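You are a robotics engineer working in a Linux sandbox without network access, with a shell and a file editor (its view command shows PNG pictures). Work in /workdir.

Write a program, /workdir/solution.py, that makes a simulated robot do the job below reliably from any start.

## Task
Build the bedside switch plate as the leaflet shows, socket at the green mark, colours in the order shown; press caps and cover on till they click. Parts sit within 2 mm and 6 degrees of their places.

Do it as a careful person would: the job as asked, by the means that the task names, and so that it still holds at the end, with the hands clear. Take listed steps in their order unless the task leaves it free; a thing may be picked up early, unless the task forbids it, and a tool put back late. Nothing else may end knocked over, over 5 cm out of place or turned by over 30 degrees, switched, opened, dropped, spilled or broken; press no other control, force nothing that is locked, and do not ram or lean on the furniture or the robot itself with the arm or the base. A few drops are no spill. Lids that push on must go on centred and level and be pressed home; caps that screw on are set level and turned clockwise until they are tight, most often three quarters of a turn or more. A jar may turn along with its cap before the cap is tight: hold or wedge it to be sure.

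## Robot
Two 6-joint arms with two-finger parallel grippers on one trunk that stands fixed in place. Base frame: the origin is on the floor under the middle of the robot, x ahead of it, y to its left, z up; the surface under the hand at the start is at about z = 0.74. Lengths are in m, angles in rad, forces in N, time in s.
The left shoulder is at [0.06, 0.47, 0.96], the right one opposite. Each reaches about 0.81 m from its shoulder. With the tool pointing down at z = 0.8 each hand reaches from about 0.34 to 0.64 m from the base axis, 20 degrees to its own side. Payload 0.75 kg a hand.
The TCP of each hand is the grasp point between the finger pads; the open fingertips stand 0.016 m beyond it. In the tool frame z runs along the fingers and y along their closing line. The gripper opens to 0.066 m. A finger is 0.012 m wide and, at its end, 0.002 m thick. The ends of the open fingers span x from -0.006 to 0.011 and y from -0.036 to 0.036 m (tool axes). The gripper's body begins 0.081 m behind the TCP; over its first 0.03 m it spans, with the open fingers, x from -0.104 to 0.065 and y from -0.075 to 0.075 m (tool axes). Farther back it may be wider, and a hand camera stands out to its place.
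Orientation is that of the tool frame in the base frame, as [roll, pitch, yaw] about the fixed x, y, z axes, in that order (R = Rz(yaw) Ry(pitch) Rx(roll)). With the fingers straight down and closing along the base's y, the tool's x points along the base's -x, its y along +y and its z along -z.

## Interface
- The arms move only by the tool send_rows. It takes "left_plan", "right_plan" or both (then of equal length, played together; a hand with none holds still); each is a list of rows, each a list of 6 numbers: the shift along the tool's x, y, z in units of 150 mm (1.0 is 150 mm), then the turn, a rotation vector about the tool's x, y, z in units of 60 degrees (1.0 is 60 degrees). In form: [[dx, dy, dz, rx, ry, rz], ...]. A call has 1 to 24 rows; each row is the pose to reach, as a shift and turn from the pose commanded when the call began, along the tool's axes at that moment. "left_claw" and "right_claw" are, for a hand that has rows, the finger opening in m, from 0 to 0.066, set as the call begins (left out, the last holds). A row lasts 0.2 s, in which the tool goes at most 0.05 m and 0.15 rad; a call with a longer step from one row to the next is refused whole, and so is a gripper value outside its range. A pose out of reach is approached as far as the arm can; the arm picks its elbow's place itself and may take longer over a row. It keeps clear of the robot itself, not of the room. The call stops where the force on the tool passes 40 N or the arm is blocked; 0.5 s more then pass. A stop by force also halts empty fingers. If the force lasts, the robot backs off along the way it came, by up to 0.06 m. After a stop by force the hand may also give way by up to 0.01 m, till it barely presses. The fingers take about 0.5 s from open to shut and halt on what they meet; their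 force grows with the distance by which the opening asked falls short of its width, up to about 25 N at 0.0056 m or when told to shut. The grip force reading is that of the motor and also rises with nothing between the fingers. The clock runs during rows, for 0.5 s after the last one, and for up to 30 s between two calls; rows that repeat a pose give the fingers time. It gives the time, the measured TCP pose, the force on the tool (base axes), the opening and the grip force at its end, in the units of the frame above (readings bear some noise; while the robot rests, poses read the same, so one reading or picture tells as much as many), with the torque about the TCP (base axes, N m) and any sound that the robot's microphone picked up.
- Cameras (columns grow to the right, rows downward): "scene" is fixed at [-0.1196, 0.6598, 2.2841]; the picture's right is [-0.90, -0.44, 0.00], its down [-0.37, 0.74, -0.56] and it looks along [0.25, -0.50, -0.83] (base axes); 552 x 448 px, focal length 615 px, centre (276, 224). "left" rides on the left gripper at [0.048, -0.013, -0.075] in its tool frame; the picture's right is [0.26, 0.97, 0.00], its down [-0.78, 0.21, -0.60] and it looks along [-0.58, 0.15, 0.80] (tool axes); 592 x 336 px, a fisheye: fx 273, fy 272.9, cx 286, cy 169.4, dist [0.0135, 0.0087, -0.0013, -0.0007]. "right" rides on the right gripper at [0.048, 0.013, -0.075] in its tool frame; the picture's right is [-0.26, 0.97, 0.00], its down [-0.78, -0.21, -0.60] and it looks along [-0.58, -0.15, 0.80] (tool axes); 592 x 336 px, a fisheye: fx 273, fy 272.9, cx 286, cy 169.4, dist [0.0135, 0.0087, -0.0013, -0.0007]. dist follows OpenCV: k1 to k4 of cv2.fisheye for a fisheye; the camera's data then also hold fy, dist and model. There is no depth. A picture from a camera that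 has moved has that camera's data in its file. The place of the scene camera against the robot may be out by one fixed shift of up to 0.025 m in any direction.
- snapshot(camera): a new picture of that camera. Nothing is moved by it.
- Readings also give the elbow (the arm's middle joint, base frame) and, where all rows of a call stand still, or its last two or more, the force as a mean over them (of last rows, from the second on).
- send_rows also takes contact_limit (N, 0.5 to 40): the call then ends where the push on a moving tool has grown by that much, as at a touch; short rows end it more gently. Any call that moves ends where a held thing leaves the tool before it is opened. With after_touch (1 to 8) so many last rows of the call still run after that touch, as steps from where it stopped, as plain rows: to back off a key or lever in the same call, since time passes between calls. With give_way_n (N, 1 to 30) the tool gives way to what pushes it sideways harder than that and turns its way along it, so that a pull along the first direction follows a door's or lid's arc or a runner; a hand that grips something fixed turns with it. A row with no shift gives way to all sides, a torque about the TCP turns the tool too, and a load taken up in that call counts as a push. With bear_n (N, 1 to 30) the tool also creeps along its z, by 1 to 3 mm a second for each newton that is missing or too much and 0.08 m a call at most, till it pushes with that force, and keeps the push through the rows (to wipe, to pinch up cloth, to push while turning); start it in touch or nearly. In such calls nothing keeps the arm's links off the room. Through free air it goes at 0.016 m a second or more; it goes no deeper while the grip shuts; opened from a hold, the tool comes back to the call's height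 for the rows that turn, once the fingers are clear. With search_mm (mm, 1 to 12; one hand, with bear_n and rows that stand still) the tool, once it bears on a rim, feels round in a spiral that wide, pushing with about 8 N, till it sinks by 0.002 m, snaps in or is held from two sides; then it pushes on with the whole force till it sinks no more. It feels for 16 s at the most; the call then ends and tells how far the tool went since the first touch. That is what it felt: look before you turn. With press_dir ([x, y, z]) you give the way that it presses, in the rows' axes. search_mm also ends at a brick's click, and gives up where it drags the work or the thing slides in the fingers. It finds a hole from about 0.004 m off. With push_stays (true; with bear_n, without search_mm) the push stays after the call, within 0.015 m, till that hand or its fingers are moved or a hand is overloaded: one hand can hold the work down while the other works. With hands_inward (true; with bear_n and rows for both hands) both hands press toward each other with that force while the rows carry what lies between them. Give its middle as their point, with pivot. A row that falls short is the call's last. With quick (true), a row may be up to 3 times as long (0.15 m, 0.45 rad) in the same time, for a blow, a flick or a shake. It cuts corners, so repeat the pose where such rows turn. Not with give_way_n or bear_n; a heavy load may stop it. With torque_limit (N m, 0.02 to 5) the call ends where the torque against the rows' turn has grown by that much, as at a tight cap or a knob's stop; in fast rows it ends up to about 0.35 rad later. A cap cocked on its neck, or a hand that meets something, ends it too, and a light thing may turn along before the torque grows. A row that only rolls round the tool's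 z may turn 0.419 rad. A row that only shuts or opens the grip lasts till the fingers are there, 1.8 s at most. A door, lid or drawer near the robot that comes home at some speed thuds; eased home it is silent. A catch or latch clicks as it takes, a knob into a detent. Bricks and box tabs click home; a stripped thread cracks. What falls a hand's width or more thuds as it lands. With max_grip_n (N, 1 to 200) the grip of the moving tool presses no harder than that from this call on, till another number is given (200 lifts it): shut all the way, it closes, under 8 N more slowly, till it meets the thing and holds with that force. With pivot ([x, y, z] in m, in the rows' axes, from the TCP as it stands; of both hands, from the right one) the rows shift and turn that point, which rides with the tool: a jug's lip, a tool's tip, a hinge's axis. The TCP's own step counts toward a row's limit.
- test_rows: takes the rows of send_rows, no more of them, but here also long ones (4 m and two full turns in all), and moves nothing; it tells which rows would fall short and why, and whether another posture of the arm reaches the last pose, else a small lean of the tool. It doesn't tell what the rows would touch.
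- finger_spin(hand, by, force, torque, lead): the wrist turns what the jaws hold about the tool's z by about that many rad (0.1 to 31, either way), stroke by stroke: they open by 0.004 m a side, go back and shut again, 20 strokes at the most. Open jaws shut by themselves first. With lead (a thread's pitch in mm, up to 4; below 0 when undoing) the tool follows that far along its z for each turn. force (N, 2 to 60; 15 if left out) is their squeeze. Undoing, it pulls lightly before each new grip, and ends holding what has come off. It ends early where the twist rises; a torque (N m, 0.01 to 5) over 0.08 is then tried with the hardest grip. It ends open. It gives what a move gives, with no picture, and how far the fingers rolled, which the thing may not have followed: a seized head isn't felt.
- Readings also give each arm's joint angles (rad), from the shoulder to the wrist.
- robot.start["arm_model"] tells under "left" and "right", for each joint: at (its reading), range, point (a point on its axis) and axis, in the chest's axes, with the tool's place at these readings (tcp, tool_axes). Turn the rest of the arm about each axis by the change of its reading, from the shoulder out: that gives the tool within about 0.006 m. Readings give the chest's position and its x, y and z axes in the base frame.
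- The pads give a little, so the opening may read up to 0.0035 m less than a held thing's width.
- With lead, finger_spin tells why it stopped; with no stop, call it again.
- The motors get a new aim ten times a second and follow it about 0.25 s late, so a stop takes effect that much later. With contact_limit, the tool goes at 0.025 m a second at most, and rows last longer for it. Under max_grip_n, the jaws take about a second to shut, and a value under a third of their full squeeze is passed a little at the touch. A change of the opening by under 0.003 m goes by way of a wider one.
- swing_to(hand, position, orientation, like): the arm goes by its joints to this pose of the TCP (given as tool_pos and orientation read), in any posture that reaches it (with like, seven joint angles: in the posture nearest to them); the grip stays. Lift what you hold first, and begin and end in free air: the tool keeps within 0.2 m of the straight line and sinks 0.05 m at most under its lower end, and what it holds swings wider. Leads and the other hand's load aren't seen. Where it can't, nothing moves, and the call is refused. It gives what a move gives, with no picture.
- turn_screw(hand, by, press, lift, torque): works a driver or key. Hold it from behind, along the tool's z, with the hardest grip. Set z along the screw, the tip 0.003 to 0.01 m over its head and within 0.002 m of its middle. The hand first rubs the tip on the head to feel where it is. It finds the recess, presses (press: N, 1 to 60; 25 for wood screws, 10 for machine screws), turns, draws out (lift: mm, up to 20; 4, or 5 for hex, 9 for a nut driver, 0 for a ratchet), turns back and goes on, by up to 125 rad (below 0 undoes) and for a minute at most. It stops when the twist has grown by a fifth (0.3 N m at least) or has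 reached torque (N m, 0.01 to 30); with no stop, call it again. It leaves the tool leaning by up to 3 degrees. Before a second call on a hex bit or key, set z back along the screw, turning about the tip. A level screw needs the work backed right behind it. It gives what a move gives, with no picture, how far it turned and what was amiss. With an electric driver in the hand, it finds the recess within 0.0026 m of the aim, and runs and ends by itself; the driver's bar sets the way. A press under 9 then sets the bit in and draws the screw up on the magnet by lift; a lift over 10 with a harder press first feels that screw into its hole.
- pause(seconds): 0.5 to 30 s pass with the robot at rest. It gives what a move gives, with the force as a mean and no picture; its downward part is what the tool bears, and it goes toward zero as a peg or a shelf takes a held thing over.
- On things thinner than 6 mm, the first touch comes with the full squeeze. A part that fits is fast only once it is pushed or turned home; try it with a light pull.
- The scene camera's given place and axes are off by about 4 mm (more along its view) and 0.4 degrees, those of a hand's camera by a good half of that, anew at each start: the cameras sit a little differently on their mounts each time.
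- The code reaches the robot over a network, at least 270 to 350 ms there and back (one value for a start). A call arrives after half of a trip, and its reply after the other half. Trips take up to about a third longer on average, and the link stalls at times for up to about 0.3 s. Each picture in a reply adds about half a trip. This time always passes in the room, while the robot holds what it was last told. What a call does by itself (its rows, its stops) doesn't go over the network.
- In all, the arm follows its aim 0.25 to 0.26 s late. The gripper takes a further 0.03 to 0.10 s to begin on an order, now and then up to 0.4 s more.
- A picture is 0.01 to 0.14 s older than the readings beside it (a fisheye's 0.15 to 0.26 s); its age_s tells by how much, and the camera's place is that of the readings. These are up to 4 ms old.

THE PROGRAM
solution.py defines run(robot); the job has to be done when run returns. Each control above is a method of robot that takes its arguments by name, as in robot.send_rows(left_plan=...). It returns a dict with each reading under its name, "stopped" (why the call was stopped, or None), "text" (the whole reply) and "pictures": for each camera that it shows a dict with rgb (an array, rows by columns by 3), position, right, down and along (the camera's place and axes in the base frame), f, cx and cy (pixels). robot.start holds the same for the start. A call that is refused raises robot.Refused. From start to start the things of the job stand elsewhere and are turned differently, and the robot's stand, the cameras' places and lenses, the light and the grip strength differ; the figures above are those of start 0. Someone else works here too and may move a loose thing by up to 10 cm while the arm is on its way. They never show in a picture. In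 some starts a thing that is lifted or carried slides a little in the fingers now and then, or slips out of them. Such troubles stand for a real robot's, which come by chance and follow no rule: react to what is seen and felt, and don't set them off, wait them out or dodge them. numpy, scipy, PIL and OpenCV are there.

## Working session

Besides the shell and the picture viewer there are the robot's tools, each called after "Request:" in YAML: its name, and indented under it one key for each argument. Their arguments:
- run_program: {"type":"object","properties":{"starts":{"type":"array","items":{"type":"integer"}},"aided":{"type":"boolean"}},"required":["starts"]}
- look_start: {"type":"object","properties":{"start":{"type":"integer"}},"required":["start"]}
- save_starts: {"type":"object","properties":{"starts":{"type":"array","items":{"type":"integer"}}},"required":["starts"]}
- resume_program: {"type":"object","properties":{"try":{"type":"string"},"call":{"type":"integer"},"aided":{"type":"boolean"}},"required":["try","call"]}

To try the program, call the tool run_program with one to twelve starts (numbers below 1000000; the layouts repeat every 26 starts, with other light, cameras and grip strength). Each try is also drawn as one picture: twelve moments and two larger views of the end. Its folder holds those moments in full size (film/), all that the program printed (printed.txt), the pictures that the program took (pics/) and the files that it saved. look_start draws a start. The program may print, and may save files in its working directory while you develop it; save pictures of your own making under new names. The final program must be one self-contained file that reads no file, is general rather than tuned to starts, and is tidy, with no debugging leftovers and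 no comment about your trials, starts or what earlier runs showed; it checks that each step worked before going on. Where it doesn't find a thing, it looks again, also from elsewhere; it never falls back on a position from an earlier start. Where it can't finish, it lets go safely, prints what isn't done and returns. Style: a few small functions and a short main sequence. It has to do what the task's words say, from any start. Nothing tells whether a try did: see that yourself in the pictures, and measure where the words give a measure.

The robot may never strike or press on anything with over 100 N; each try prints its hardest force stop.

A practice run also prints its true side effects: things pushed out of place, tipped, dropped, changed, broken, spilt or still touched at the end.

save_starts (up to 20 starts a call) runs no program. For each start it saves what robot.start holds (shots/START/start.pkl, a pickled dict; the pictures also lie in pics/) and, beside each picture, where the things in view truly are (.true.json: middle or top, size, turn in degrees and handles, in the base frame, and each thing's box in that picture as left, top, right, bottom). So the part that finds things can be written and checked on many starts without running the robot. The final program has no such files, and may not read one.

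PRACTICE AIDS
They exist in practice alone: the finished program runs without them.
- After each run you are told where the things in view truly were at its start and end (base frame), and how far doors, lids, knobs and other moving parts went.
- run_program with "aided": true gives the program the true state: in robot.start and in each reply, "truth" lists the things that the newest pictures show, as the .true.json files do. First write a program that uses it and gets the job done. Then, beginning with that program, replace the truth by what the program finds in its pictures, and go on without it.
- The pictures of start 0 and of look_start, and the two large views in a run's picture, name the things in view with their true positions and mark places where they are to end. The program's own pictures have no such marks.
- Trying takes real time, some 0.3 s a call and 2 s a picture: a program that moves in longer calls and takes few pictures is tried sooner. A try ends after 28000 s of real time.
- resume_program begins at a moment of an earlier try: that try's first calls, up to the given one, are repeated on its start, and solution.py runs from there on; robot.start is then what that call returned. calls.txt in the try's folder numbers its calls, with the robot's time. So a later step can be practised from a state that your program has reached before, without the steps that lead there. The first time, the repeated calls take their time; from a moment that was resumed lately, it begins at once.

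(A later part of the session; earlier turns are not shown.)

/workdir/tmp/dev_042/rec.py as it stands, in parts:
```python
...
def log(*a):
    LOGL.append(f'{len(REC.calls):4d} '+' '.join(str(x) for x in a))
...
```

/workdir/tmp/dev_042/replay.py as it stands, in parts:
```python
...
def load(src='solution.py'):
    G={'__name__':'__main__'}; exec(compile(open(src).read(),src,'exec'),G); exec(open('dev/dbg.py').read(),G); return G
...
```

```bash
cd /workdir; export SRC=tmp/all.py OMP_NUM_THREADS=1; sed -n 1,75p runs/046_start306/dev.txt | cut -c1-200; cat tmp/c3.py; python3 tmp/c3.py 046_start306 112 135 all | cut -c1-220
```

```text
   3 move l [282.7 180.0 976.6] miss [-0.5 -1.1 -0.3 -0.2 0.0 -0.1] F [10 -14 2] o66.0
   4 move r [434.7 -190.0 986.6] miss [-1.3 -0.4 -1.3 0.0 0.2 -0.2] F [-13 -10 -6] o66.0
   5 cal right 1.00 [0.7 1.1 10.8 0.3 -0.2 0.0] [1 -10 -6 2 10 1 2 1 4]
   5 cal right 0.83 [0.0 0.0 0.0 -0.0 -0.0 -0.0] [1 -10 -6 2 10 1 2 1 4]
   6 move r [376.0 -44.2 921.6] miss [-0.2 -1.5 -0.5 -0.4 0.0 -0.1] F [-8 -11 -1] o66.0
   7 cal right 0.82 [-6.6 0.4 -2.4 -0.1 -0.5 -0.0] [24 2 -12 -6 1 26 3 -7 6]
   8 move r [429.9 -192.9 876.6] miss [0.1 0.4 1.6 0.1 -0.0 -0.0] F [13 11 -2] o66.0
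   9 cal right 0.86 [-0.5 -2.6 -0.0 0.0 -0.0 -0.0] [17 7 -10 -6 -8 18 -1 -7 10]
  10 move r [395.0 -383.8 921.6] miss [0.4 -0.3 -0.9 -0.1 -0.4 0.1] F [11 5 -2] o66.0
  11 cal right 0.93 [0.7 -0.0 -0.0 -0.1 -0.1 0.3] [21 7 -9 -7 -10 18 0 -8 10]
  12 move r [489.5 -278.6 866.6] miss [-0.0 0.0 0.2 0.0 0.4 -0.1] F [-12 -7 0] o66.0
  13 cal right 0.77 [1.0 -2.1 -0.6 -0.0 0.1 0.4] [17 10 -14 -8 -7 8 0 -9 9]
  13 SHEET [49 115 -6]
  14 move r [384.0 -401.8 876.6] miss [1.1 -1.4 0.6 0.0 -0.2 0.0] F [12 2 -3] o66.0
  15 move l [392.3 -38.4 966.5] miss [-1.8 1.8 -1.7 0.3 0.2 -0.0] F [-14 24 -6] o66.0
  16 cal left 1.00 [2.5 3.9 -0.3 1.0 0.3 2.8] [-17 1 0 -12 23 28 -6 -7 1]
  16 cal left 0.79 [0.1 -0.1 0.1 0.0 0.0 -0.0] [-17 1 0 -12 24 28 -6 -7 1]
  17 move l [399.9 40.2 876.8] miss [0.7 0.0 -0.2 0.0 -0.1 -0.1] F [2 -4 5] o66.0
  18 cal left 0.69 [-2.7 -1.1 0.5 -0.1 0.1 0.1] [-33 -4 2 -7 26 13 -14 -14 -0]
  19 move l [224.2 21.8 921.6] miss [0.2 0.6 -1.0 0.2 -0.1 -0.2] F [7 -16 -3] o66.0
  20 cal left 0.84 [0.2 2.5 0.2 0.2 0.0 -0.1] [-23 -7 6 -8 28 23 -9 -11 -0]
  21 move l [221.8 111.8 921.6] miss [-1.3 -0.7 -0.7 0.0 0.1 -0.1] F [7 -16 -0] o66.0
  22 cal left 0.00 [0.0 0.0 0.0 0.0 0.0 0.0] [-23 -7 6 -8 28 23 -9 -11 -0]
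  23 move l [301.8 113.9 921.6] miss [-1.4 0.3 -0.3 0.0 -0.1 0.2] F [-8 13 -3] o66.0
  24 cal left 0.00 [0.0 0.0 0.0 0.0 0.0 0.0] [-23 -7 6 -8 28 23 -9 -11 -0]
  25 move l [304.2 23.9 921.6] miss [-1.9 0.6 -0.9 0.0 0.3 0.2] F [-9 18 -3] o66.0
  26 cal left 0.86 [0.0 0.5 -0.2 0.1 -0.0 0.0] [-23 -6 6 -9 29 23 -9 -11 -0]
  27 move l [384.2 26.0 921.6] miss [-0.3 1.1 -0.3 0.5 0.1 0.1] F [-16 21 -4] o66.0
  28 cal left 0.89 [0.8 -0.2 -1.9 0.1 -0.2 -0.1] [-20 -5 6 -12 27 25 -8 -10 -1]
  29 move l [381.8 116.0 921.6] miss [1.6 0.3 -1.1 -0.1 0.1 -0.3] F [14 -17 0] o66.0
  30 cal left 0.87 [0.2 -0.4 -0.4 0.1 0.0 -0.0] [-19 -5 6 -12 28 26 -7 -10 -2]
  31 move l [461.7 118.1 921.6] miss [-0.6 1.1 1.0 0.1 0.1 0.2] F [-19 15 -4] o66.0
  32 cal left 0.79 [0.4 -0.1 0.1 0.1 -0.0 0.1] [-19 -4 6 -14 28 28 -7 -11 -1]
  33 move l [461.2 28.0 921.8] miss [-1.1 -0.0 -1.8 0.3 0.2 -0.1] F [-19 25 -5] o66.0
  34 cal left 0.70 [0.1 -0.0 0.7 0.2 0.1 -0.1] [-19 -3 6 -15 30 27 -7 -11 0]
  35 move l [530.4 29.9 920.7] miss [-1.2 1.2 -5.4 0.2 0.7 0.0] F [-8 10 2] o66.0
  36 cal left 0.00 [0.0 0.0 0.0 0.0 0.0 0.0] [-19 -3 6 -15 30 27 -7 -11 0]
  37 move l [532.3 120.0 921.7] miss [-0.2 -0.3 2.0 -0.3 0.0 0.0] F [22 -18 1] o66.0
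  38 cal left 0.00 [0.0 0.0 0.0 0.0 0.0 0.0] [-19 -3 6 -15 30 27 -7 -11 0]
  38 SIGHT grid frame 34[308 -59 -99] 24[302 -103 -99] 20[305 -81 -99]
  38 SIGHT socket module 48[602 108 -114]
  38 SIGHT switch module 45[427 18 -89] 44[578 184 -68] 44[423 18 -89] 37[399 135 -107] 36[454 88 -95] 35[289 150 -104] 35[289 150 -105] 19[634 -63 -19]
  38 SIGHT lamp module 44[517 1 -107]
  38 SURVEY 203s grid fra[308 -59 -99]; socket m[602 108 -114]; switch m[427 18 -89]; switch m[578 184 -68]; switch m[399 135 -107]; switch m[454 88 -95]; switch m[289 150 -104]; lamp mod[517 1 -107]
  39 move l [239.2 212.3 926.6] miss [1.5 0.0 0.9 -0.3 -0.2 0.2] F [9 -11 -0] o66.0
  40 move r [235.8 -418.1 921.6] miss [0.3 1.5 -0.0 0.0 0.1 0.1] F [10 1 -0] o66.0
  41 cal right 0.80 [-0.4 -0.6 -2.0 0.0 0.1 -0.0] [19 4 -10 -7 -4 10 2 -10 7]
  42 move r [238.2 -508.0 921.6] miss [-0.1 -0.7 1.0 -0.0 -0.0 0.1] F [-7 3 -3] o66.0
  43 cal right 0.00 [0.0 0.0 0.0 0.0 0.0 0.0] [19 4 -10 -7 -4 10 2 -10 7]
  44 move r [318.2 -505.9 921.6] miss [-0.1 -1.0 0.2 0.1 -0.1 0.2] F [-10 0 -0] o66.0
  45 cal right 0.87 [1.6 0.4 0.9 0.2 -0.2 -0.2] [20 5 -10 -2 -6 11 2 -10 8]
  46 move r [315.8 -415.9 921.6] miss [0.5 -0.1 0.9 0.0 -0.3 -0.1] F [-8 -2 -0] o66.0
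  47 cal right 0.63 [0.0 -0.8 -0.1 -0.0 0.1 -0.3] [18 6 -11 -2 -5 14 2 -11 8]
  48 move r [395.8 -413.8 921.6] miss [1.0 0.5 0.2 -0.0 0.1 -0.2] F [-11 -1 -3] o66.0
  49 cal right 0.94 [-0.3 1.3 -0.7 0.1 0.0 -0.1] [19 5 -9 -1 -6 16 3 -10 8]
  50 move r [398.1 -503.8 921.6] miss [-0.2 1.1 0.1 -0.1 -0.1 0.3] F [-6 2 1] o66.0
  51 cal right 0.91 [-0.1 0.9 0.0 0.0 -0.1 -0.0] [20 3 -6 -1 -8 18 3 -9 8]
  52 move r [478.1 -501.7 921.6] miss [1.1 1.7 -1.2 -0.0 0.1 -0.2] F [-13 -0 -2] o66.0
  53 cal right 0.87 [0.6 0.6 1.0 -0.1 0.0 0.2] [23 3 -6 -3 -8 17 4 -9 9]
  54 move r [475.7 -411.7 921.6] miss [0.7 -0.8 1.6 0.2 0.0 0.2] F [-13 -2 -2] o66.0
  55 cal right 0.82 [-0.1 -0.0 -0.6 -0.0 0.1 -0.0] [23 3 -5 -4 -8 18 4 -9 9]
  56 move r [546.3 -409.9 921.7] miss [-0.2 -0.4 0.5 0.2 0.2 -0.2] F [-13 -2 -0] o66.0
  57 cal right 0.00 [0.0 0.0 0.0 0.0 0.0 0.0] [23 3 -5 -4 -8 18 4 -9 9]
  58 move r [548.7 -499.8 921.7] miss [2.5 1.5 2.9 0.0 -0.5 -0.1] F [-7 1 2] o66.0
  59 cal right 0.00 [0.0 0.0 0.0 0.0 0.0 0.0] [23 3 -5 -4 -8 18 4 -9 9]
  59 SIGHT socket face 51[526 -459 -65] 34[523 -461 -155] 22[540 -410 -172] 21[524 -454 -156]
  59 SIGHT red rocker 46[451 -549 -117]
  59 SIGHT black rocker 51[538 -398 -82] 48[453 -388 -76] 45[456 -387 -79] 24[535 -455 -154]
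  59 SIGHT white rocker 48[290 -500 -90]
  59 SIGHT blue rocker 56[551 -535 -83] 40[556 -534 -83] 39[545 -533 -85]
  59 SIGHT orange lens 54[442 -448 -78] 53[438 -449 -77] 38[434 -450 -77]
  59 SIGHT cover plate 38[322 -339 -82] 27[318 -309 -82]
  59 SURVEY 298s grid fra[308 -59 -99]; socket m[602 108 -114]; switch m[427 18 -89]; switch m[578 184 -68]; switch m[399 135 -107]; switch m[454 88 -95]; switch m[289 150 -104]; lamp mod[517 1 -107];
  59 PICK grid frame right [308 -59 754 0 -0 -99] z [0.001 -0.001 -1.000] 46.199999999999996
  60 move r [310.5 -59.3 820.2] miss [0.7 0.7 0.8 -0.2 0.0 0.0] F [-8 -14 1] o66.0
# c3.py RUN FROM TO : moves + truth changes of things on the box (box frame, mm from seat)
import sys,pickle,re
d,a,b=sys.argv[1],int(sys.argv[2]),int(sys.argv[3])
st,calls=pickle.load(open(f'runs/{d}/log.pkl','rb'));L=open(f'runs/{d}/dev.txt').read().split('\n')
bx=[t['centre'][0]+.08 for r in [st]+[c[2] for c in calls] for t in r.get('truth') or [] if t['name']=='blue dispenser pump head']
bx=bx[0] if bx else .485
seen=set()
for c in range(a,min(b,len(calls))+1):
    n,k,r=calls[c-1];out=[]
    for l in L:
        if l[:4].strip()==str(c) and ' cal ' not in l:
            m=re.match(r'.* move r \[(\S+) (\S+) (\S+)\] miss \[(\S+) (\S+) (\S+).*F (\[.*\]) (o\S+)',l)
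            if m: v=[float(x) for x in m.groups()[:6]];out.append('mv(%.0f %.0f %.0f) miss(%.0f %.0f %.0f) F%s'%(-190-v[1],v[0]-bx*1e3,v[2]-797,-v[4],v[3],v[5],m[7]))
            else: out.append(l[5:70])
    if n=='snapshot' or len(sys.argv)>4:
        for t in r.get('truth') or []:
            if 'centre' in t and 'yaw' in t and t['centre'][2]>.78 and 'pump' not in t['name']:
                z0=.802 if 'cover' in t['name'] else .794 if 'frame' in t['name'] else .79 if 'module' in t['name'] else .805
                p=[round((-.19-t['centre'][1])*1e3),round((t['centre'][0]-bx)*1e3),round((t['centre'][2]-z0)*1e3)]
                s='%s%s y%.0f t%s'%(t['name'][:5],p,t['yaw']+90,t.get('tilt'))
                if 'cover' in t['name'] or abs(p[2])>0 or abs(p[1])>1 or t.get('tilt'): out.append(s.replace(' tNone','').replace(', ',' '))
    if out: print(c,' | '.join(out))
112 locate 0.62 [-1.8 1.7 1.1 -0.1 0.3 -1.3]
113 mv(-164 -118 -6) miss(0 -0 -0) F[-8 -12 4]
114 locate 0.66 [-0.0 -0.1 -0.4 -0.1 0.2 0.0]
115 mv(-164 -119 -27) miss(-1 1 1) F[-3 -4 4]
117 mv(-165 -118 -14) miss(0 0 -2) F[-2 -2 -7]
118 track 0.54 [-0.6 2.1 0.3 -0.2 0.3 0.8]
119 mv(-68 -3 54) miss(-0 1 -4) F[-17 -13 0] | wide [-67 1 45] y0 t1
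120 track 0.55 [-0.1 1.2 -0.2 0.8 -0.0 -0.5] | wide [-67 1 45] y0 t1
121 mv(-68 -4 42) miss(-1 1 1) F[6 6 4] | wide [-67 0 37] y0 t0
122 track 0.56 [0.3 -0.4 -0.3 -0.1 -0.4 0.1] | wide [-67 0 37] y0 t0
123 mv(-68 -3 34) miss(-0 0 -0) F[1 2 4] | wide [-66 -1 28] y0 t1
124 track 0.57 [0.5 -0.1 -0.1 -0.0 -0.1 -0.1] | wide [-66 -1 28] y0 t1
125 mv(-69 -3 24) miss(-0 0 0) F[4 3 6] | wide [-66 -1 19] y0 t0
126 mv(-69 -3 19) miss(-0 0 5) F[0 -0 10] | wide [-67 0 19] y0 t0
127 mv(-69 -2 24) miss(-0 -0 0) F[-7 -7 -2] | wide [-67 0 19] y0 t0
129 mv(-69 -2 57) miss(-1 0 1) F[2 1 -6]
130 mv(-68 0 48) miss(-0 0 0) F[-0 0 4]
131 mv(-68 0 17) miss(-1 2 18) F[4 3 23]
132 mv(-68 0 50) miss(1 -0 0) F[-0 -0 -8] | NOTE p9:0:0 | TROUBLE it does not go down | NOTE recover
134 mv(-68 1 88) miss(0 0 1) F[-1 -2 -7]
```

View /workdir/runs/046_start306/film/07_279s.png

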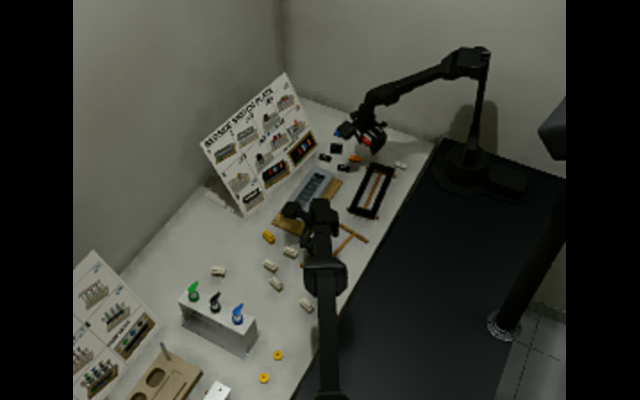

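```bash
cd /workdir; export SRC=tmp/all.py OMP_NUM_THREADS=1; for s in 305 308; do grep -n "PICK socket module right" runs/046_start$s/dev.txt | cut -c1-100; done; python3 tmp/c3.py 046_start305 86 106 all | cut -c1-200; grep -E '^ *(11[0-9]|12[0-9]|13[0-9]) cal' runs/046_start306/dev.txt; grep -E '^ *(8[6-9]|9[0-9]|10[0-9]) cal' runs/046_start305/dev.txt
```

```text
116:  91 PICK socket module right [345 -18 740 -0 -0 -85] z [-0.000 -0.000 -1.000] 44.1
116:  91 PICK socket module right [344 -60 740 -0 -0 -88] z [-0.000 -0.000 -1.000] 44.1
86 move l [346.3 -17.5 781.8] miss [-2.3 0.2 -1.8 0.3 0.4 0.1] F [0 
87 track 0.65 [0.2 -0.2 -0.4 0.1 -0.5 -0.5]
88 move l [346.6 -17.5 765.2] miss [0.0 -1.4 6.5 0.0 -0.4 -0.1] F [-
89 move l [346.6 -18.9 771.7] miss [0.8 -1.3 1.2 -0.3 -0.0 0.0] F [-
91 move l [342.2 -20.8 804.5] miss [-1.9 1.3 -0.8 0.1 0.2 -0.2] F [1 | PICK socket module right [345 -18 740 -0 -0 -85] z [-0.000 -0.000
92 move l [214.9 210.1 926.6] miss [0.5 0.5 -0.9 0.2 -0.1 -0.0] F [7
93 mv(-175 -140 28) miss(-2 -1 -1) F[-13 -20 2]
94 locate 0.76 [5.8 1.6 1.5 -0.2 0.3 -1.8]
95 mv(-169 -138 -6) miss(1 -0 -1) F[3 6 3]
96 locate 0.73 [-0.4 0.3 -0.5 -0.1 0.3 -0.1]
97 mv(-169 -137 -26) miss(-1 0 1) F[-5 -6 4]
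99 mv(-170 -137 -14) miss(-0 -0 -0) F[3 4 -7]
100 track 0.67 [-0.3 0.6 0.3 -0.6 0.2 0.2]
101 mv(-80 -8 54) miss(1 2 -1) F[6 6 4] | wide [-66 1 46] y0 t1
102 track 0.65 [-0.1 0.2 -0.5 0.6 0.2 -0.2] | wide [-66 1 46] y0 t1
103 mv(-80 -8 42) miss(-0 -0 -0) F[-3 -2 3] | wide [-67 -2 36] y0 t0
104 track 0.69 [0.2 -0.0 0.2 0.0 0.2 0.2] | wide [-67 -2 36] y0 t0
105 mv(-81 -8 34) miss(0 -0 -0) F[-2 -2 3] | wide [-67 -2 28] y0 t1
106 track 0.69 [-0.0 0.6 -0.3 0.3 -0.8 -0.4] | wide [-67 -1 28] y0 t1
 112 cal right 0.85 [1.8 -5.4 -0.5 0.2 0.4 -0.2] [20 -0 -4 1 -9 18 3 -14 7]
 114 cal right 0.85 [-0.2 -0.1 -0.4 0.1 -0.1 0.1] [20 -0 -3 1 -12 17 2 -14 7]
 118 cal right 0.86 [0.0 -0.0 -0.3 0.0 0.0 0.0] [20 0 -3 1 -13 16 2 -14 7]
 120 cal right 0.79 [0.4 0.8 -0.0 -0.1 0.0 0.2] [22 1 -1 -0 -14 15 4 -14 8]
 122 cal right 0.77 [0.1 0.0 -0.1 -0.0 -0.2 0.1] [23 1 -0 -3 -16 15 3 -14 8]
 124 cal right 0.75 [0.1 0.2 0.2 -0.1 0.1 0.0] [23 1 -0 -3 -14 15 4 -14 8]
 137 cal right 0.80 [-1.0 -1.3 -0.5 -0.1 -0.2 -0.2] [23 -1 3 -8 -17 20 2 -14 8]
  87 cal left 0.92 [-0.3 -0.3 -1.1 -0.0 0.1 0.0] [-81 7 2 19 17 -8 -47 -20 5]
  94 cal right 0.79 [-0.4 -1.0 0.8 0.7 0.0 0.0] [63 -1 -17 47 -26 55 14 -27 -2]
  96 cal right 0.77 [-0.1 0.7 -0.5 0.2 -0.0 -0.1] [63 -1 -17 48 -29 55 13 -27 -3]
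 100 cal right 0.82 [0.0 -0.1 -0.3 -0.2 -0.0 -0.0] [63 0 -17 46 -27 57 13 -27 -2]
 102 cal right 0.81 [0.6 0.2 -0.8 -0.0 0.1 0.1] [63 2 -16 46 -29 55 14 -27 -2]
 104 cal right 0.76 [-0.1 0.1 -0.4 -0.0 0.0 0.1] [63 2 -16 47 -29 54 14 -26 -2]
 106 cal right 0.84 [-0.0 0.0 0.2 0.0 0.0 0.0] [63 2 -16 47 -29 54 14 -27 -2]
```

View /workdir/runs/046_start306/film/09_384s.png

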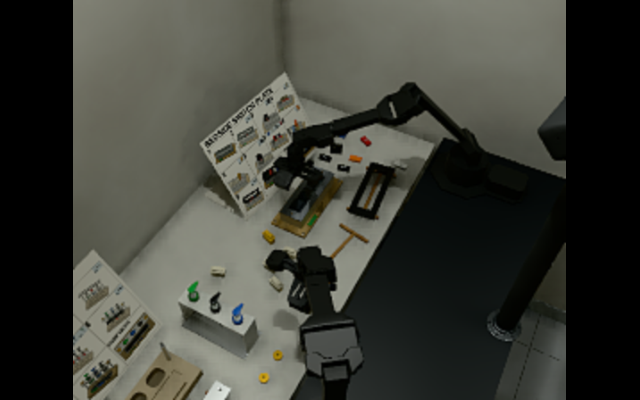

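```bash
cd /workdir; export SRC=tmp/all.py OMP_NUM_THREADS=1; python3 tmp/c3.py 046_start305 107 116 all | cut -c1-200; python3 - <<'E'
import pickle,numpy as np
for d,rng in (('046_start306',range(124,142)),('046_start305',range(106,116))):
    st,calls=pickle.load(open(f'runs/{d}/log.pkl','rb'))
    print(d)
    for c in rng:
        n,k,r=calls[c-1]
        t=[(t['name'][:8],t['centre'],t.get('yaw'),t.get('tilt')) for t in r.get('truth') or [] if t['name'].startswith('wide') or 'frame' in t['name']]
        print(c,n,r.get('right_tool_pos'),r.get('right_orientation'),r.get('right_opening'),r.get('right_contact_force'),r.get('right_moment'),t[:2])
E
```

```text
107 mv(-80 -8 24) miss(0 1 -0) F[5 4 4] | wide [-66 -1 18] y0 t0
108 mv(-80 -7 19) miss(0 0 1) F[3 4 5] | wide [-66 -1 14] y0 t0
109 mv(-79 -7 20) miss(-0 -0 -1) F[14 12 -1] | wide [-66 -1 13] y0 t0
111 mv(-79 -7 51) miss(0 -0 -0) F[-1 -0 -8]
112 mv(-80 -6 48) miss(2 -0 -1) F[-9 -7 2]
113 mv(-80 -6 17) miss(-2 1 10) F[9 7 18]
114 mv(-80 -6 50) miss(0 0 1) F[3 5 -7] | NOTE p9:1:0 | PLAN switch module left lean30 s-3 yaw-90 [361 -9] room 30 23 sla | PICK switch module left [620 156 740 0 0 -115] z [0.455 -0.207 -0
115 mv(205 -91 80) miss(-1 1 0) F[14 4 -3]
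116 move l [592.7 168.5 818.8] miss [0.4 1.1 -1.9 0.2 -0.1 -0.0] F [-
046_start306
124 snapshot None None None None None [('grid fra', [0.485, -0.191, 0.794], -90.0, 0), ('wide soc', [0.484, -0.124, 0.818], -90.0, 1)]
125 send_rows [0.4842, -0.1183, 0.8137] [3.124, 0.003, -1.56] 0.0398 [4.0, 2.7, 6.3] [-0.24, 0.13, -0.03] [('grid fra', [0.485, -0.19, 0.794], -90.0, 0), ('wide soc', [0.484, -0.124, 0.809], -90.0, 0)]
126 send_rows [0.4847, -0.118, 0.8136] [3.126, 0.005, -1.56] 0.0398 [0.5, -0.5, 9.6] [-0.24, 0.11, -0.02] [('grid fra', [0.485, -0.19, 0.794], -90.0, 0), ('wide soc', [0.485, -0.123, 0.809], -90.0, 0)]
127 send_rows [0.4847, -0.1179, 0.8138] [3.126, 0.005, -1.56] 0.0398 [-7.1, -6.9, -1.8] [0.15, -0.21, 0.01] [('grid fra', [0.485, -0.19, 0.794], -90.0, 0), ('wide soc', [0.485, -0.123, 0.809], -90.0, 0)]
128 send_rows [0.4847, -0.1177, 0.8139] [3.124, 0.007, -1.56] 0.0487 [-1.6, -0.7, 0.0] [-0.01, -0.13, 0.01] [('grid fra', [0.485, -0.19, 0.794], -90.0, 0), ('wide soc', [0.485, -0.123, 0.79], -90.0, 0)]
129 send_rows [0.4851, -0.1174, 0.8467] [3.122, 0.005, -1.56] 0.0487 [2.3, 1.2, -5.8] [0.27, -0.14, 0.02] [('grid fra', [0.485, -0.19, 0.794], -90.0, 0), ('wide soc', [0.485, -0.123, 0.79], -90.0, 0)]
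130 send_rows [0.4874, -0.119, 0.8376] [3.129, -0.005, -1.55] 0.0139 [-0.3, 0.0, 4.2] [-0.09, 0.24, 0.0] [('grid fra', [0.485, -0.19, 0.794], -90.0, 0), ('wide soc', [0.485, -0.123, 0.79], -90.0, 0)]
131 send_rows [0.4897, -0.1181, 0.8243] [-3.138, 0.004, -1.552] 0.0156 [3.8, 2.7, 22.8] [-0.41, 0.63, 0.09] [('grid fra', [0.485, -0.19, 0.794], -90.0, 0), ('wide soc', [0.486, -0.122, 0.79], -90.0, 0)]
132 send_rows [0.4871, -0.1201, 0.8399] [3.126, -0.005, -1.554] 0.0185 [-0.5, -0.5, -7.7] [0.28, -0.14, 0.0] [('grid fra', [0.485, -0.19, 0.794], -90.0, 0), ('wide soc', [0.485, -0.123, 0.79], -90.0, 0)]
133 send_rows [0.4877, -0.1192, 0.8425] [3.133, -0.001, -1.553] 0.0274 [7.6, 5.5, -4.4] [0.0, 0.16, 0.01] [('grid fra', [0.485, -0.19, 0.794], -90.0, 0), ('wide soc', [0.485, -0.123, 0.79], -90.0, 0)]
134 send_rows [0.488, -0.1195, 0.8781] [3.131, -0.003, -1.553] 0.0274 [-1.0, -1.9, -7.0] [0.25, -0.22, -0.01] [('grid fra', [0.485, -0.19, 0.794], -90.0, 0), ('wide soc', [0.485, -0.123, 0.79], -90.0, 0)]
135 swing_to [0.4881, -0.1193, 0.8785] [3.133, -0.003, -1.553] 0.0274 [6.3, 5.3, 1.4] [-0.21, 0.19, 0.05] [('grid fra', [0.485, -0.19, 0.794], -90.0, 0), ('wide soc', [0.485, -0.123, 0.79], -90.0, 0)]
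136 send_rows [0.4871, -0.1358, 0.857] [3.136, 0.101, -1.553] 0.066 [18.0, 12.5, -1.9] [-0.23, 0.2, 0.03] [('grid fra', [0.485, -0.19, 0.794], -90.0, 0), ('wide soc', [0.485, -0.123, 0.79], -90.0, 0)]
137 snapshot None None None None None [('grid fra', [0.485, -0.19, 0.794], -90.0, 0), ('wide soc', [0.485, -0.123, 0.79], -90.0, 0)]
138 send_rows [0.4876, -0.1195, 0.837] [3.124, -0.002, -1.548] 0.0142 [-16.6, -15.4, 0.1] [0.22, -0.2, 0.03] [('grid fra', [0.485, -0.19, 0.794], -90.0, 0), ('wide soc', [0.485, -0.123, 0.79], -90.0, 0)]
139 send_rows [0.4887, -0.1187, 0.8242] [3.133, 0.0, -1.548] 0.0139 [0.4, -0.5, 24.7] [-0.43, 0.6, 0.01] [('grid fra', [0.485, -0.189, 0.794], -90.0, 0), ('wide soc', [0.486, -0.122, 0.79], -90.0, 0)]
140 send_rows [0.4878, -0.1194, 0.8387] [3.128, 0.0, -1.55] 0.018 [-0.7, -1.1, -7.0] [0.11, -0.3, -0.02] [('grid fra', [0.485, -0.19, 0.794], -90.0, 0), ('wide soc', [0.486, -0.122, 0.79], -90.0, 0)]
141 send_rows [0.4875, -0.1183, 0.8409] [3.124, 0.002, -1.552] 0.0269 [1.6, 0.9, -5.4] [0.02, -0.19, 0.02] [('grid fra', [0.485, -0.19, 0.794], -90.0, 0), ('wide soc', [0.486, -0.122, 0.79], -90.0, 0)]
046_start305
106 snapshot None None None None None [('grid fra', [0.485, -0.19, 0.794], -90.0, 0), ('wide soc', [0.484, -0.123, 0.818], -90.0, 1)]
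107 send_rows [0.4854, -0.1232, 0.8198] [3.134, -0.059, -1.483] 0.0412 [4.9, 4.3, 4.0] [-0.25, 0.11, -0.01] [('grid fra', [0.484, -0.19, 0.794], -90.0, 0), ('wide soc', [0.484, -0.124, 0.808], -90.0, 0)]
108 send_rows [0.4854, -0.1237, 0.8157] [3.135, -0.057, -1.484] 0.0412 [3.1, 3.7, 5.4] [-0.08, 0.28, -0.02] [('grid fra', [0.485, -0.19, 0.794], -90.0, 0), ('wide soc', [0.484, -0.124, 0.804], -90.0, 0)]
109 send_rows [0.4854, -0.1235, 0.8149] [3.136, -0.058, -1.483] 0.0412 [14.3, 11.9, -1.1] [-0.11, 0.25, -0.05] [('grid fra', [0.484, -0.19, 0.794], -90.0, 0), ('wide soc', [0.484, -0.124, 0.803], -90.0, 0)]
110 send_rows [0.4854, -0.1236, 0.815] [3.136, -0.058, -1.483] 0.0501 [4.7, 5.2, -0.4] [-0.02, 0.15, -0.02] [('grid fra', [0.485, -0.19, 0.794], -90.0, 0), ('wide soc', [0.484, -0.124, 0.79], -90.0, 0)]
111 send_rows [0.4851, -0.1241, 0.8467] [3.137, -0.058, -1.487] 0.0501 [-0.7, -0.1, -7.5] [0.21, -0.18, 0.0] [('grid fra', [0.485, -0.19, 0.794], -90.0, 0), ('wide soc', [0.484, -0.124, 0.79], -90.0, 0)]
112 send_rows [0.487, -0.1254, 0.8431] [3.13, -0.068, -1.487] 0.0143 [-8.6, -7.4, 2.5] [-0.11, 0.32, -0.02] [('grid fra', [0.485, -0.19, 0.794], -90.0, 0), ('wide soc', [0.484, -0.124, 0.79], -90.0, 0)]
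113 send_rows [0.4882, -0.1211, 0.8235] [-3.138, -0.054, -1.49] 0.0146 [9.3, 7.2, 17.9] [-0.3, 0.38, -0.04] [('grid fra', [0.485, -0.19, 0.794], -90.0, 0), ('wide soc', [0.485, -0.123, 0.79], -90.0, 0)]
114 send_rows [0.4878, -0.1234, 0.8468] [3.137, -0.059, -1.491] 0.0174 [3.3, 4.6, -7.4] [0.09, -0.29, 0.0] [('grid fra', [0.485, -0.19, 0.794], -90.0, 0), ('wide soc', [0.484, -0.123, 0.79], -90.0, 0)]
115 send_rows [0.377, -0.3978, 0.8758] [3.136, -0.056, -1.97] 0.0658 [13.7, 4.0, -3.1] [0.01, 0.26, -0.06] [('grid fra', [0.485, -0.19, 0.794], -90.0, 0), ('wide soc', [0.484, -0.123, 0.79], -90.0, 0)]
```

```bash
cd /workdir; cat dev/p2_shapes.py
```

```text
# ---------------------------------------------------------------- the parts
# Sizes are in mm. A part's origin is the middle of its underside; x runs along
# the row of modules, away from the socket, and y away from the green mark.

def block(half_x, half_y, bottom, top, x=0.0, y=0.0):
    return np.array([[x - half_x, x + half_x], [y - half_y, y + half_y], [bottom, top]])


def loop(corners):
    return list(zip(corners, np.roll(corners, -1, axis=0)))


def outline(solid, level=1):
    """The edges round a block's top (level 1) or underside (level 0)."""
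    x, y, z = solid
    return loop([(x[i], y[j], z[level]) for i, j in ((0, 0), (1, 0), (1, 1), (0, 1))])


def wire(solid):
    low, high = outline(solid, 0), outline(solid, 1)
    return low + high + [(a[0], b[0]) for a, b in zip(low, high)]


def ring(x, y, z, radius):
    return loop([(x + 1.08 * radius * np.cos(a), y + 1.08 * radius * np.sin(a), z)
                 for a in np.arange(8) * np.pi / 4])


class Shape:
    """Blocks that hide what lies behind them, and points along the edges that show."""

    def __init__(self, solids, lines, step=2.0):
        self.solids = np.array(solids).reshape(-1, 3, 2) * MM
        points, tangents = [], []
        for a, b in np.array(lines, float):
            count = max(1, round(norm(b - a) / step))
            points += [a + (b - a) * (i + 0.5) / count for i in range(count)]
            tangents += [(b - a) / norm(b - a)] * count
        self.points, self.tangents = np.array(points) * MM, np.array(tangents)
        self.half = self.solids[:, :2, 1].max(0, initial=0)
        self.height = self.solids[:, 2, 1].max(initial=0)

    def core(self, share):
        """Its points, shrunk toward its middle."""
        return share * self.points + (0, 0, (1 - share) * self.height / 2)

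    def tipped(self, roll, pitch):
        """Its pose from the ground under its middle, when it has tipped over by these degrees."""
        frame = pose(turn=(roll * DEG, pitch * DEG, 0)) @ pose((0, 0, -self.height / 2))
        return raised(frame, -apply(frame, self.points)[:, 2].min() / MM)


PITCH = 22.2
BOX_TOP, FRAME_TOP, FLANGE_FOOT, FLANGE_TOP, CAP_TOP, REST_TOP = 52.0, 5.0, 24.5, 26.5, 12.0, 12.0
PRINT_TOP = CAP_TOP + 0.25
DRIFT = 1.2   # a part comes down this much farther from the robot than it is aimed
GREEN_MARK = block(23.8, 7, 12, 14, -67.5, -53.6)


def box_shape():
    body, board = block(113.9, 39.1, 12, BOX_TOP), block(136, 62.1, 0, 12)
    lines = wire(body) + outline(board) + outline(GREEN_MARK) + outline(block(94.9, 36.3, 0, BOX_TOP))
    for x in (-126, 126):
        lines += ring(x, -52.1, 13.4, 4.1) + ring(x, 52.1, 13.4, 4.1)
    return Shape([body, board], lines, 3.0)


def frame_shape():
    plate = block(115, 40, 0, FRAME_TOP)
    lines = outline(plate) + ring(-104, 0, FRAME_TOP, 2.5) + ring(104, 0, FRAME_TOP, 2.5)
    ribs = np.array([-4, -2, -1, 0, 1, 2, 3, 4]) * PITCH
    for a, b in zip(ribs, ribs[1:]):
        lines += outline(block((b - a) / 2 - 0.9, 20.5, 0, FRAME_TOP, (a + b) / 2))
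    return Shape([plate], lines, 3.0)


def module_shape(extra):
    body = block(9.6 + extra, 19.8, 0.8, FLANGE_FOOT)
    flange = block(10.9 + extra, 22.05, FLANGE_FOOT, FLANGE_TOP)
    boss = block(6.9 + extra, 14.85, FLANGE_TOP, 34.2)
    return Shape([body, flange, boss], wire(body) + outline(flange) + wire(boss))


def cap_shape(extra, marks):
    body = block(10.4 + extra, 21.8, 0, CAP_TOP)
    return Shape([body], wire(body) + marks)


def cover_shape():
    solids = [solid for side in (-1, 1) for solid in (block(119, 10.4, 4, 10, 0, 34.2 * side),
                                                      block(119, 9, 0, 10, 0, 35 * side),
                                                      block(13.5, 44, 4, 10, 105.5 * side))]
    lower = outline(block(89.9, 23.9, 0, 0))[::2] + outline(block(90.9, 23.5, 0, 4))[1::2]
    return Shape(solids, outline(block(119.5, 44.7, 0, 10)) + outline(block(89.9, 23.5, 0, 10)) + lower, 3.0)


def sheet_shape():
    """The leaflet with its panels and its picture from above, from the middle of its foot."""
    sheet = block(212, 152, -2, 0, 0, 152)
    lines = outline(sheet) + outline(block(70.5, 33.5, 0, 0, 130.5, 44)) + outline(block(62.5, 24, 0, 0, 130.5, 44))
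    lines += [((-203, y, 0), (203, y, 0)) for y in (97, 186)] + [((51, 8, 0), (51, 97, 0))]
    lines += [((x, low, 0), (x, 275, 0)) for x, low in ((-203, 8), (-101.5, 8), (0, 97), (101.5, 97), (203, 97))]
    return Shape([sheet], lines, 6.0)


def finger_corners(opening, side):
    """Corners of a finger's outline as its camera sees it, in tool axes (mm)."""
    corners = np.array([(-22.4, 5.55, -40), (-2.05, -0.05, 16.6), (7.55, -0.05, 16.6),
                        (7.55, 2.6, 16.6), (15.05, 18, -20)])
    return (corners + (0, opening / MM / 2, 0)) * (1, side, 1)


def fingers_shape(opening):
    fingers = [finger_corners(opening, side) for side in (-1, 1)]
    return Shape([], [corners[i:i + 2] for corners in fingers for i in (0, 1, 3)], 1.0)


BOX, FRAME, COVER, SHEET = box_shape(), frame_shape(), cover_shape(), sheet_shape()
TRUNK = Shape([block(135, 250, 0, 1500)], [])
LANE = Shape([block(135, 40, 0, 20)], [])   # what a hand that leans far needs of the table
SHEET_WITH_MARGIN = Shape([block(230, 170, -2, 18, 0, 152)], [])
REST = [(Shape([bar], wire(bar)), shift(x, 0, -REST_TOP))
        for x, bar in ((-94, block(6, 50, 0, REST_TOP)), (0, block(94, 6, 0, 4)), (94, block(6, 50, 0, REST_TOP)))]


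@dataclass(eq=False)
class Part:
    name: str
    shape: Shape
    seat: np.ndarray          # its place, from the box
    entry: np.ndarray         # its pose, from its place, as it meets what it fits on
    stroke: tuple             # its last way in the fingers once it has entered (mm)
    pinch: np.ndarray         # the block that the fingers grip
    tint: tuple = (1, 1, 1)   # its hue beside the table's
    dark: bool = False
    symbol: tuple = ()        # spots (x, y) on its top that stand out from it
    clicks: bool = False
    pose: np.ndarray = None
    stand: np.ndarray = None  # where it last stood on the table
    lost: np.ndarray = None   # where it was before it slipped out of the hand or went missing
    seated: bool = False
    mistaken: tuple = ()      # poses at which it was sought in vain
    tried: tuple = ()         # tool poses at which it was reached for

    @property
    def plate(self):
        return self.shape in (FRAME, COVER)

    @property
    def may_lean(self):
        return self.plate and self.lost is not None

    def rests(self):
        """The poses, from the table under it, in which it may be found."""
        if self.plate:
            return [shift(z=level) for level in ((3, 16, 32, BOX_TOP + 10) if self.may_lean else [REST_TOP])]
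        may_lie = not (self.clicks or self.lost is None)
        return [np.eye(4)] + [self.shape.tipped(*by) for by in ((85, 0), (0, 87), (180, 0)) if may_lie]

    def doubt(self, frame, millimetres, degrees):
        """Covariance of a guess at its pose."""
        height, roll, pitch = (1.5 * millimetres, 2 * degrees, degrees) if self.may_lean else (0.7, 0.3, 0.3)
        return doubt((millimetres, millimetres, height), (roll, pitch, degrees), spin(yaw_of(frame)))

    def lose(self, frame):
        self.pose, self.lost = None, frame


def module(name, slot, wide=0, **looks):
    extra = wide * PITCH / 2
    return Part(name, module_shape(extra), shift(slot * PITCH, 0, BOX_TOP + FRAME_TOP - FLANGE_FOOT),
                shift(0, -DRIFT, FLANGE_FOOT), (0, 0, -5), block(10.9 + extra, 22.05, 13, FLANGE_TOP), **looks)


def cap(name, slot, wide=0, rings=(), marks=(), **looks):
    extra, foot = wide * PITCH / 2, BOX_TOP + FRAME_TOP + FLANGE_TOP - FLANGE_FOOT
    marks = [*marks, *(line for x, y, radius in rings for line in ring(x, y, PRINT_TOP, radius))]
    return Part(name, cap_shape(extra, marks), shift(slot * PITCH, 0, foot),
                shift(0.7, -DRIFT, 8), (0, 0, 0), block(10.4 + extra, 21.8, 2, CAP_TOP), clicks=True, **looks)


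def leaflet():
    """The parts in the order of the leaflet's steps."""
    black = dict(dark=True, symbol=((0, -4.6), (0, 4.6)), rings=((0, -4.6, 3), (0, 4.6, 3)))
    holes = [(x, y, radius + rim) for x, y, radius in ((0, 11.7, 3.4), (-10.6, -9.2, 2.3), (10.6, -9.2, 2.3))
             for rim in (0, 1.5)]
    blade = np.array([(0, 0, PRINT_TOP), (7.2, -3.1, PRINT_TOP), (7.2, 3.1, PRINT_TOP)])
    fan = [line for quarter in range(4) for line in loop(apply(spin(quarter * np.pi / 2), blade))]
    corner_first = shift(4.2, -25.5, 16) @ pose(turn=np.radians((15, 2.7, -0.5))) @ shift(y=23.9)
    return [
        Part("grid frame", FRAME, shift(z=BOX_TOP), shift(0.5, -0.8, 7), (0, 0, -7),
             block(PITCH + 0.9, 20, -5.5, FRAME_TOP)),
        module("socket module", -3, wide=1, dark=True),
        *[module("switch module", slot - 1.5, tint=(1, 0.95, 0.77)) for slot in range(5)],
        module("lamp module", 3.5, tint=(1, 0.77, 0.1)),
        cap("socket face", -3, wide=1, dark=True, rings=holes),
        cap("red rocker", -1.5, tint=(1, 0.2, 0.1), rings=((0, 0, 4.3), (0, 0, 5.8))),
        cap("black rocker", -0.5, **black),
        cap("white rocker", 0.5, tint=(1, 0.98, 0.88), symbol=((0, 0),), rings=((0, 0, 2.3),)),
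        cap("blue rocker", 1.5, tint=(0.14, 0.51, 1), marks=fan),
        cap("black rocker", 2.5, **black),
        cap("orange lens", 3.5, tint=(1, 0.51, 0.05)),
        Part("cover plate", COVER, shift(z=BOX_TOP + FRAME_TOP), corner_first, (-4.5, 7.5, 0),
             block(20, 10.6, 0, 10, 0, 34.1), dark=True, clicks=True),
    ]
```

```bash
cd /workdir; cat dev/p3_view.py; cat tmp/a2.py | head -40; cat dev/build.sh
```

```text
# ---------------------------------------------------------------- seeing

def hidden(points, eye, shape, frame, margin):
    """Which points have a solid of the shape, grown by the margin, before them."""
    back = inv(frame)
    start = apply(back, points)[:, None]
    way = apply(back, eye) - start + 1e-12
    low = (shape.solids[:, :, 0] - margin - start) / way
    high = (shape.solids[:, :, 1] + margin - start) / way
    return (np.minimum(low, high).max(2).clip(0) < np.maximum(low, high).min(2)).any(1)


class View:
    """One picture of a hand camera, with the camera's pose."""

    def __init__(self, picture, camera):
        self.camera = camera
        self.image = cv2.GaussianBlur(picture["rgb"].astype(np.float32), (0, 0), 0.7)
        self.focal = np.array([picture["f"], picture["fy"]])
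        self.centre = np.array([picture["cx"], picture["cy"]]) - 0.5
        self.lens = np.r_[picture["dist"][::-1], 1.0]
        self.free = np.zeros(self.image.shape[:2], np.float32)
        cv2.circle(self.free, tuple(self.centre.astype(int)), int(1.07 * picture["f"]), 1, -1)
        self.free[:3] = self.free[-3:] = self.free[:, :3] = self.free[:, -3:] = 0
        self.unclaimed = np.ones_like(self.free)

    def project(self, points):
        local = apply(inv(self.camera), points)
        radius = norm(local[..., :2], axis=-1, keepdims=True) + 1e-12
        angle = np.minimum(np.arctan2(radius, local[..., 2:]), 1.7)
        bent = angle * np.polyval(self.lens, angle ** 2)
        return self.centre + self.focal * local[..., :2] * bent / radius

    @staticmethod
    def sample(image, pixels, how=cv2.INTER_CUBIC):
        grid = pixels.astype(np.float32).reshape(len(pixels), -1, 2)
        values = cv2.remap(image, grid, None, how, borderMode=cv2.BORDER_REPLICATE)
        return values.reshape(pixels.shape[:-1] + image.shape[2:])

    def shows(self, points, things=(), blockers=()):
        """Which points are in the picture, not behind the things and not even nearly behind the blockers."""
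        seen = self.sample(self.free, self.project(points), cv2.INTER_NEAREST) > 0
        for group, margin in ((things, -0.1 * MM), (blockers, 1.5 * MM)):
            for shape, frame in group:
                seen[seen] = ~hidden(points[seen], self.camera[:3, 3], shape, frame, margin)
        return seen

    def mask_fingers(self, tool, opening):
        for side in (-1, 1):
            outward = np.array([0, opening / MM / 2, 0])
            root = (np.array([(-33, 8, -70), (-25, 38, -70), (19, 27, -40)]) + outward) * (1, side, 1)
            knuckle = np.array([(x, y, z) for y in (13, 40) for x, z in
                                ((-30, -75), (14, -36), (22, -38), (27, -45), (26, -56), (5, -72))])
            for corners in (np.vstack([finger_corners(opening, side), root]),
                            (knuckle + outward) * (1, side, 1)):
                cloud = np.linspace(corners[:, None], corners[None], 5).reshape(-1, 3)
                hull = cv2.convexHull(self.project(apply(tool, cloud * MM)).round().astype(np.int32))
                cv2.fillConvexPoly(self.free, hull, 0)
                cv2.polylines(self.free, [hull], True, 0, 5)

    def visible(self, things, blockers=()):
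        """Edge points and directions of the (shape, pose) pairs that nothing hides."""
        points = np.vstack([apply(frame, shape.points) for shape, frame in things])
        tangents = np.vstack([shape.tangents @ frame[:3, :3].T for shape, frame in things])
        seen = self.shows(points, things, blockers)
        return points[seen], tangents[seen]

    def claim(self, things, blockers):
        """Keep the edges of known things out of later fits."""
        points, tangents = self.visible(things, blockers)
        strokes = self.project(np.stack([points - 1.5 * MM * tangents, points + 1.5 * MM * tangents], 1))
        cv2.polylines(self.unclaimed, list(strokes.round().astype(np.int32)), False, 0, 3)

    def edges_across(self, pixels, alongs, normals, reach):
        """For every half pixel along each normal: the nearest edge's offset and weight."""
        steps = np.arange(-reach - 1, reach + 1.25, 0.5)
        line = pixels[:, None] + steps[:, None] * normals[:, None]
        profile = np.mean([self.sample(self.image, line + aside * alongs[:, None]) for aside in range(-2, 3)], axis=0)
        slope = norm(profile[:, 2:] - profile[:, :-2], axis=2)
        before, here, after = slope[:, :-2], slope[:, 1:-1], slope[:, 2:]
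        contrast = here / (0.38 * profile[:, 2:-2].mean(2) + 22)
        peak = (here > before) & (here >= after) & (contrast > 0.025)
        offset = steps[2:-2] + 0.25 * np.clip((before - after) / (before - 2 * here + after - 1e-6), -1, 1)
        weight = peak * contrast ** 2 / (contrast ** 2 + 0.06 ** 2)
        weight *= self.sample(self.unclaimed, line[:, 2:-2], cv2.INTER_NEAREST)
        index = np.arange(peak.shape[1])
        below = np.maximum.accumulate(np.where(peak, index, -999), axis=1)
        above = np.minimum.accumulate(np.where(peak, index, 999)[:, ::-1], axis=1)[:, ::-1]
        nearest = np.where(index - below < above - index, below, above).clip(0, index[-1])
        return np.take_along_axis(offset, nearest, 1), np.take_along_axis(weight, nearest, 1)

    def align(self, things, centre, covariance, blockers=(), starts=80):
        """The motion about centre that lays the things' edges on the picture's.

        Returns it as a twist, with the share of edges that match and the
        information matrix of the fit.
        """
        twist, prior = np.zeros(6), inv(covariance)
        scatter = np.random.default_rng(0).normal(size=(starts, 6)) @ np.linalg.cholesky(covariance).T
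        scatter[0] = 0
        for guesses, widths in ((scatter, (4, 3, 2, 1.5, 1, 1, 0.7)),
                                (scatter[:starts // 4 + 1] * 0.2, (2, 1.5, 1, 0.7, 0.7)),
                                (scatter[:1] * 0, (0.7, 0.7, 0.7))):
            motion = about(centre, twist)
            points, tangents = self.visible([(shape, motion @ frame) for shape, frame in things], blockers)
            if len(points) < 20:
                return np.zeros(6), 0.0, np.zeros((6, 6))
            pixels = self.project(points)
            flow = np.stack([self.project(points + d * 1e-5) - pixels for d in np.eye(3)], 2) / 1e-5
            alongs = np.einsum("nij,nj->ni", flow, tangents) * MM
            normals = alongs[:, ::-1] * (1, -1) / norm(alongs, axis=1, keepdims=True)
            push = np.einsum("ni,nij->nj", normals, flow)
            jacobian = np.hstack([push, np.cross(points - centre - twist[:3], push)])
            squares = (jacobian[:, :, None] * jacobian[:, None]).reshape(-1, 36)
            reach = int(min(60, np.abs(guesses @ jacobian.T).max() + 5))
            offsets, weights = self.edges_across(pixels, alongs, normals, reach)
            rows = np.arange(len(points))
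            for width in widths:
                moved = guesses @ jacobian.T
                columns = (2 * (moved + reach)).round().astype(int).clip(0, 4 * reach)
                miss = offsets[rows, columns] - moved
                trust = weights[rows, columns] * np.exp(-0.5 * (miss / width) ** 2)
                information = (trust @ squares).reshape(-1, 6, 6)
                pull = (trust * miss) @ jacobian - (twist + guesses) @ prior
                guesses = guesses + np.linalg.solve(information + prior, pull[..., None])[..., 0]
            total = twist + guesses
            best = np.argmax(trust.sum(1) - 0.5 * ((total @ prior) * total).sum(1))
            twist = total[best]
        return twist, trust[best].mean(), information[best]

    def fit(self, shape, frame, covariance, blockers=(), centre=None, starts=80):
        """A thing's pose, refined from a guess, and how well it matches."""
        centre = frame[:3, 3] if centre is None else centre
        twist, match, _ = self.align([(shape, frame)], centre, covariance, blockers, starts)
        return about(centre, twist) @ frame, match

    @cached_property
    def white(self):
        """The colour of the lit table."""
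        pixels = self.image[::4, ::4][self.free[::4, ::4] > 0]
        order = np.argsort(pixels.sum(1))
        return pixels[order[int(0.7 * len(order)):int(0.9 * len(order))]].mean(0)

    def colours(self, points, blockers=()):
        """The colours at those points that the picture shows, beside the table's."""
        return (self.sample(self.image, self.project(points))[self.shows(points, (), blockers)] + 4) / (self.white + 4)

    def candidates(self, shape, rest, count):
        """Likely poses of a shape that has this pose from the table under it, best first."""
        points, tangents = apply(rest, shape.points), shape.tangents @ rest[:3, :3].T
        cell, heights = (3 if shape.half[0] > 0.05 else 1.5) * MM, points[:, 2].round(3)
        span, middle = np.arange(-120, 120) * cell, self.camera[:3, 3] + 0.12 * self.camera[:3, 2]
        ground = np.dstack(np.meshgrid(middle[0] + span, middle[1] + span))
        level = (np.abs(tangents[:, 2]) < 0.1) & (heights > 0.75 * heights.max())
        size = int(norm(points[level, :2], axis=1).max() / cell) + 2
        layers = {}
        for height in np.unique(heights[level]):
            plane = np.dstack([ground, np.full(ground.shape[:2], TABLE_Z + height)])
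            flat = self.sample(self.image, self.project(plane))
            dy, dx = np.gradient(flat, axis=(0, 1)) / (0.25 * flat.mean(2, keepdims=True) + 55)
            grain = ((dx + 1j * dy) ** 2).sum(2)
            grain *= self.shows(plane) / (np.abs(grain) + 0.06 ** 2)
            layers[height] = [cv2.GaussianBlur(part.astype(np.float32), (0, 0), 0.8)
                              for part in (grain.real, grain.imag)]
        yaws = np.arange(-np.pi, 0 if upright(rest) else np.pi, 2.2 / size)
        scores = np.zeros((len(yaws),) + ground.shape[:2], np.float32)
        for score, yaw in zip(scores, yaws):
            for height, layer in layers.items():
                chosen = level & (heights == height)
                x, y, _ = (apply(spin(yaw), points[chosen]) / cell).round().astype(int).T + size
                expected = -(apply(spin(yaw), tangents[chosen]) @ (1, 1j, 0)) ** 2
                for part, values in zip(layer, (expected.real, expected.imag)):
                    kernel = np.zeros((2 * size + 1,) * 2, np.float32)
                    np.add.at(kernel, (y, x), values / level.sum())
                    score += cv2.filter2D(part, -1, kernel, borderType=cv2.BORDER_CONSTANT)
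        top = scores.max(0)
        peaks = np.argwhere((top == cv2.dilate(top, np.ones((9, 9)))) & (top > 0.08))
        peaks = sorted(map(tuple, peaks), key=lambda at: -top[at])[:count]
        return [pose((*ground[at], TABLE_Z)) @ spin(yaws[scores[:, at[0], at[1]].argmax()]) @ rest for at in peaks]


import sys;sys.path.insert(0,'dev')
from data import *
ims=[];sc=float(sys.argv[2]);crop=None if sys.argv[3]=='full' else (160,70,460,336)
for a in sys.argv[4:]:
    s,c=a.split(':');c=int(c)
    r=next(records(f'runs/{sys.argv[1]}_start{s}',None,lambda r:r.call>=c))
    ims.append(draw(r.view,[([(r.part.shape,r.result[0])],[])] if r.part else [],sc,crop,text=f'{r.view.n} {r.kind}',gamma=.5))
montage(ims,int(1500//ims[0].shape[1]))
#!/bin/bash
# build.sh final | build.sh NAME (dev main dev/NAME.py)
cd /workdir
cat dev/p[1-9]_*.py > tmp/all.py
if [ "$1" = final ]; then cp tmp/all.py solution.py; else cat tmp/all.py dev/rec.py dev/hooks.py dev/$1.py > solution.py; echo "run=recorded(run)" >> solution.py; fi
python3 -m py_compile solution.py && wc -l solution.py
```

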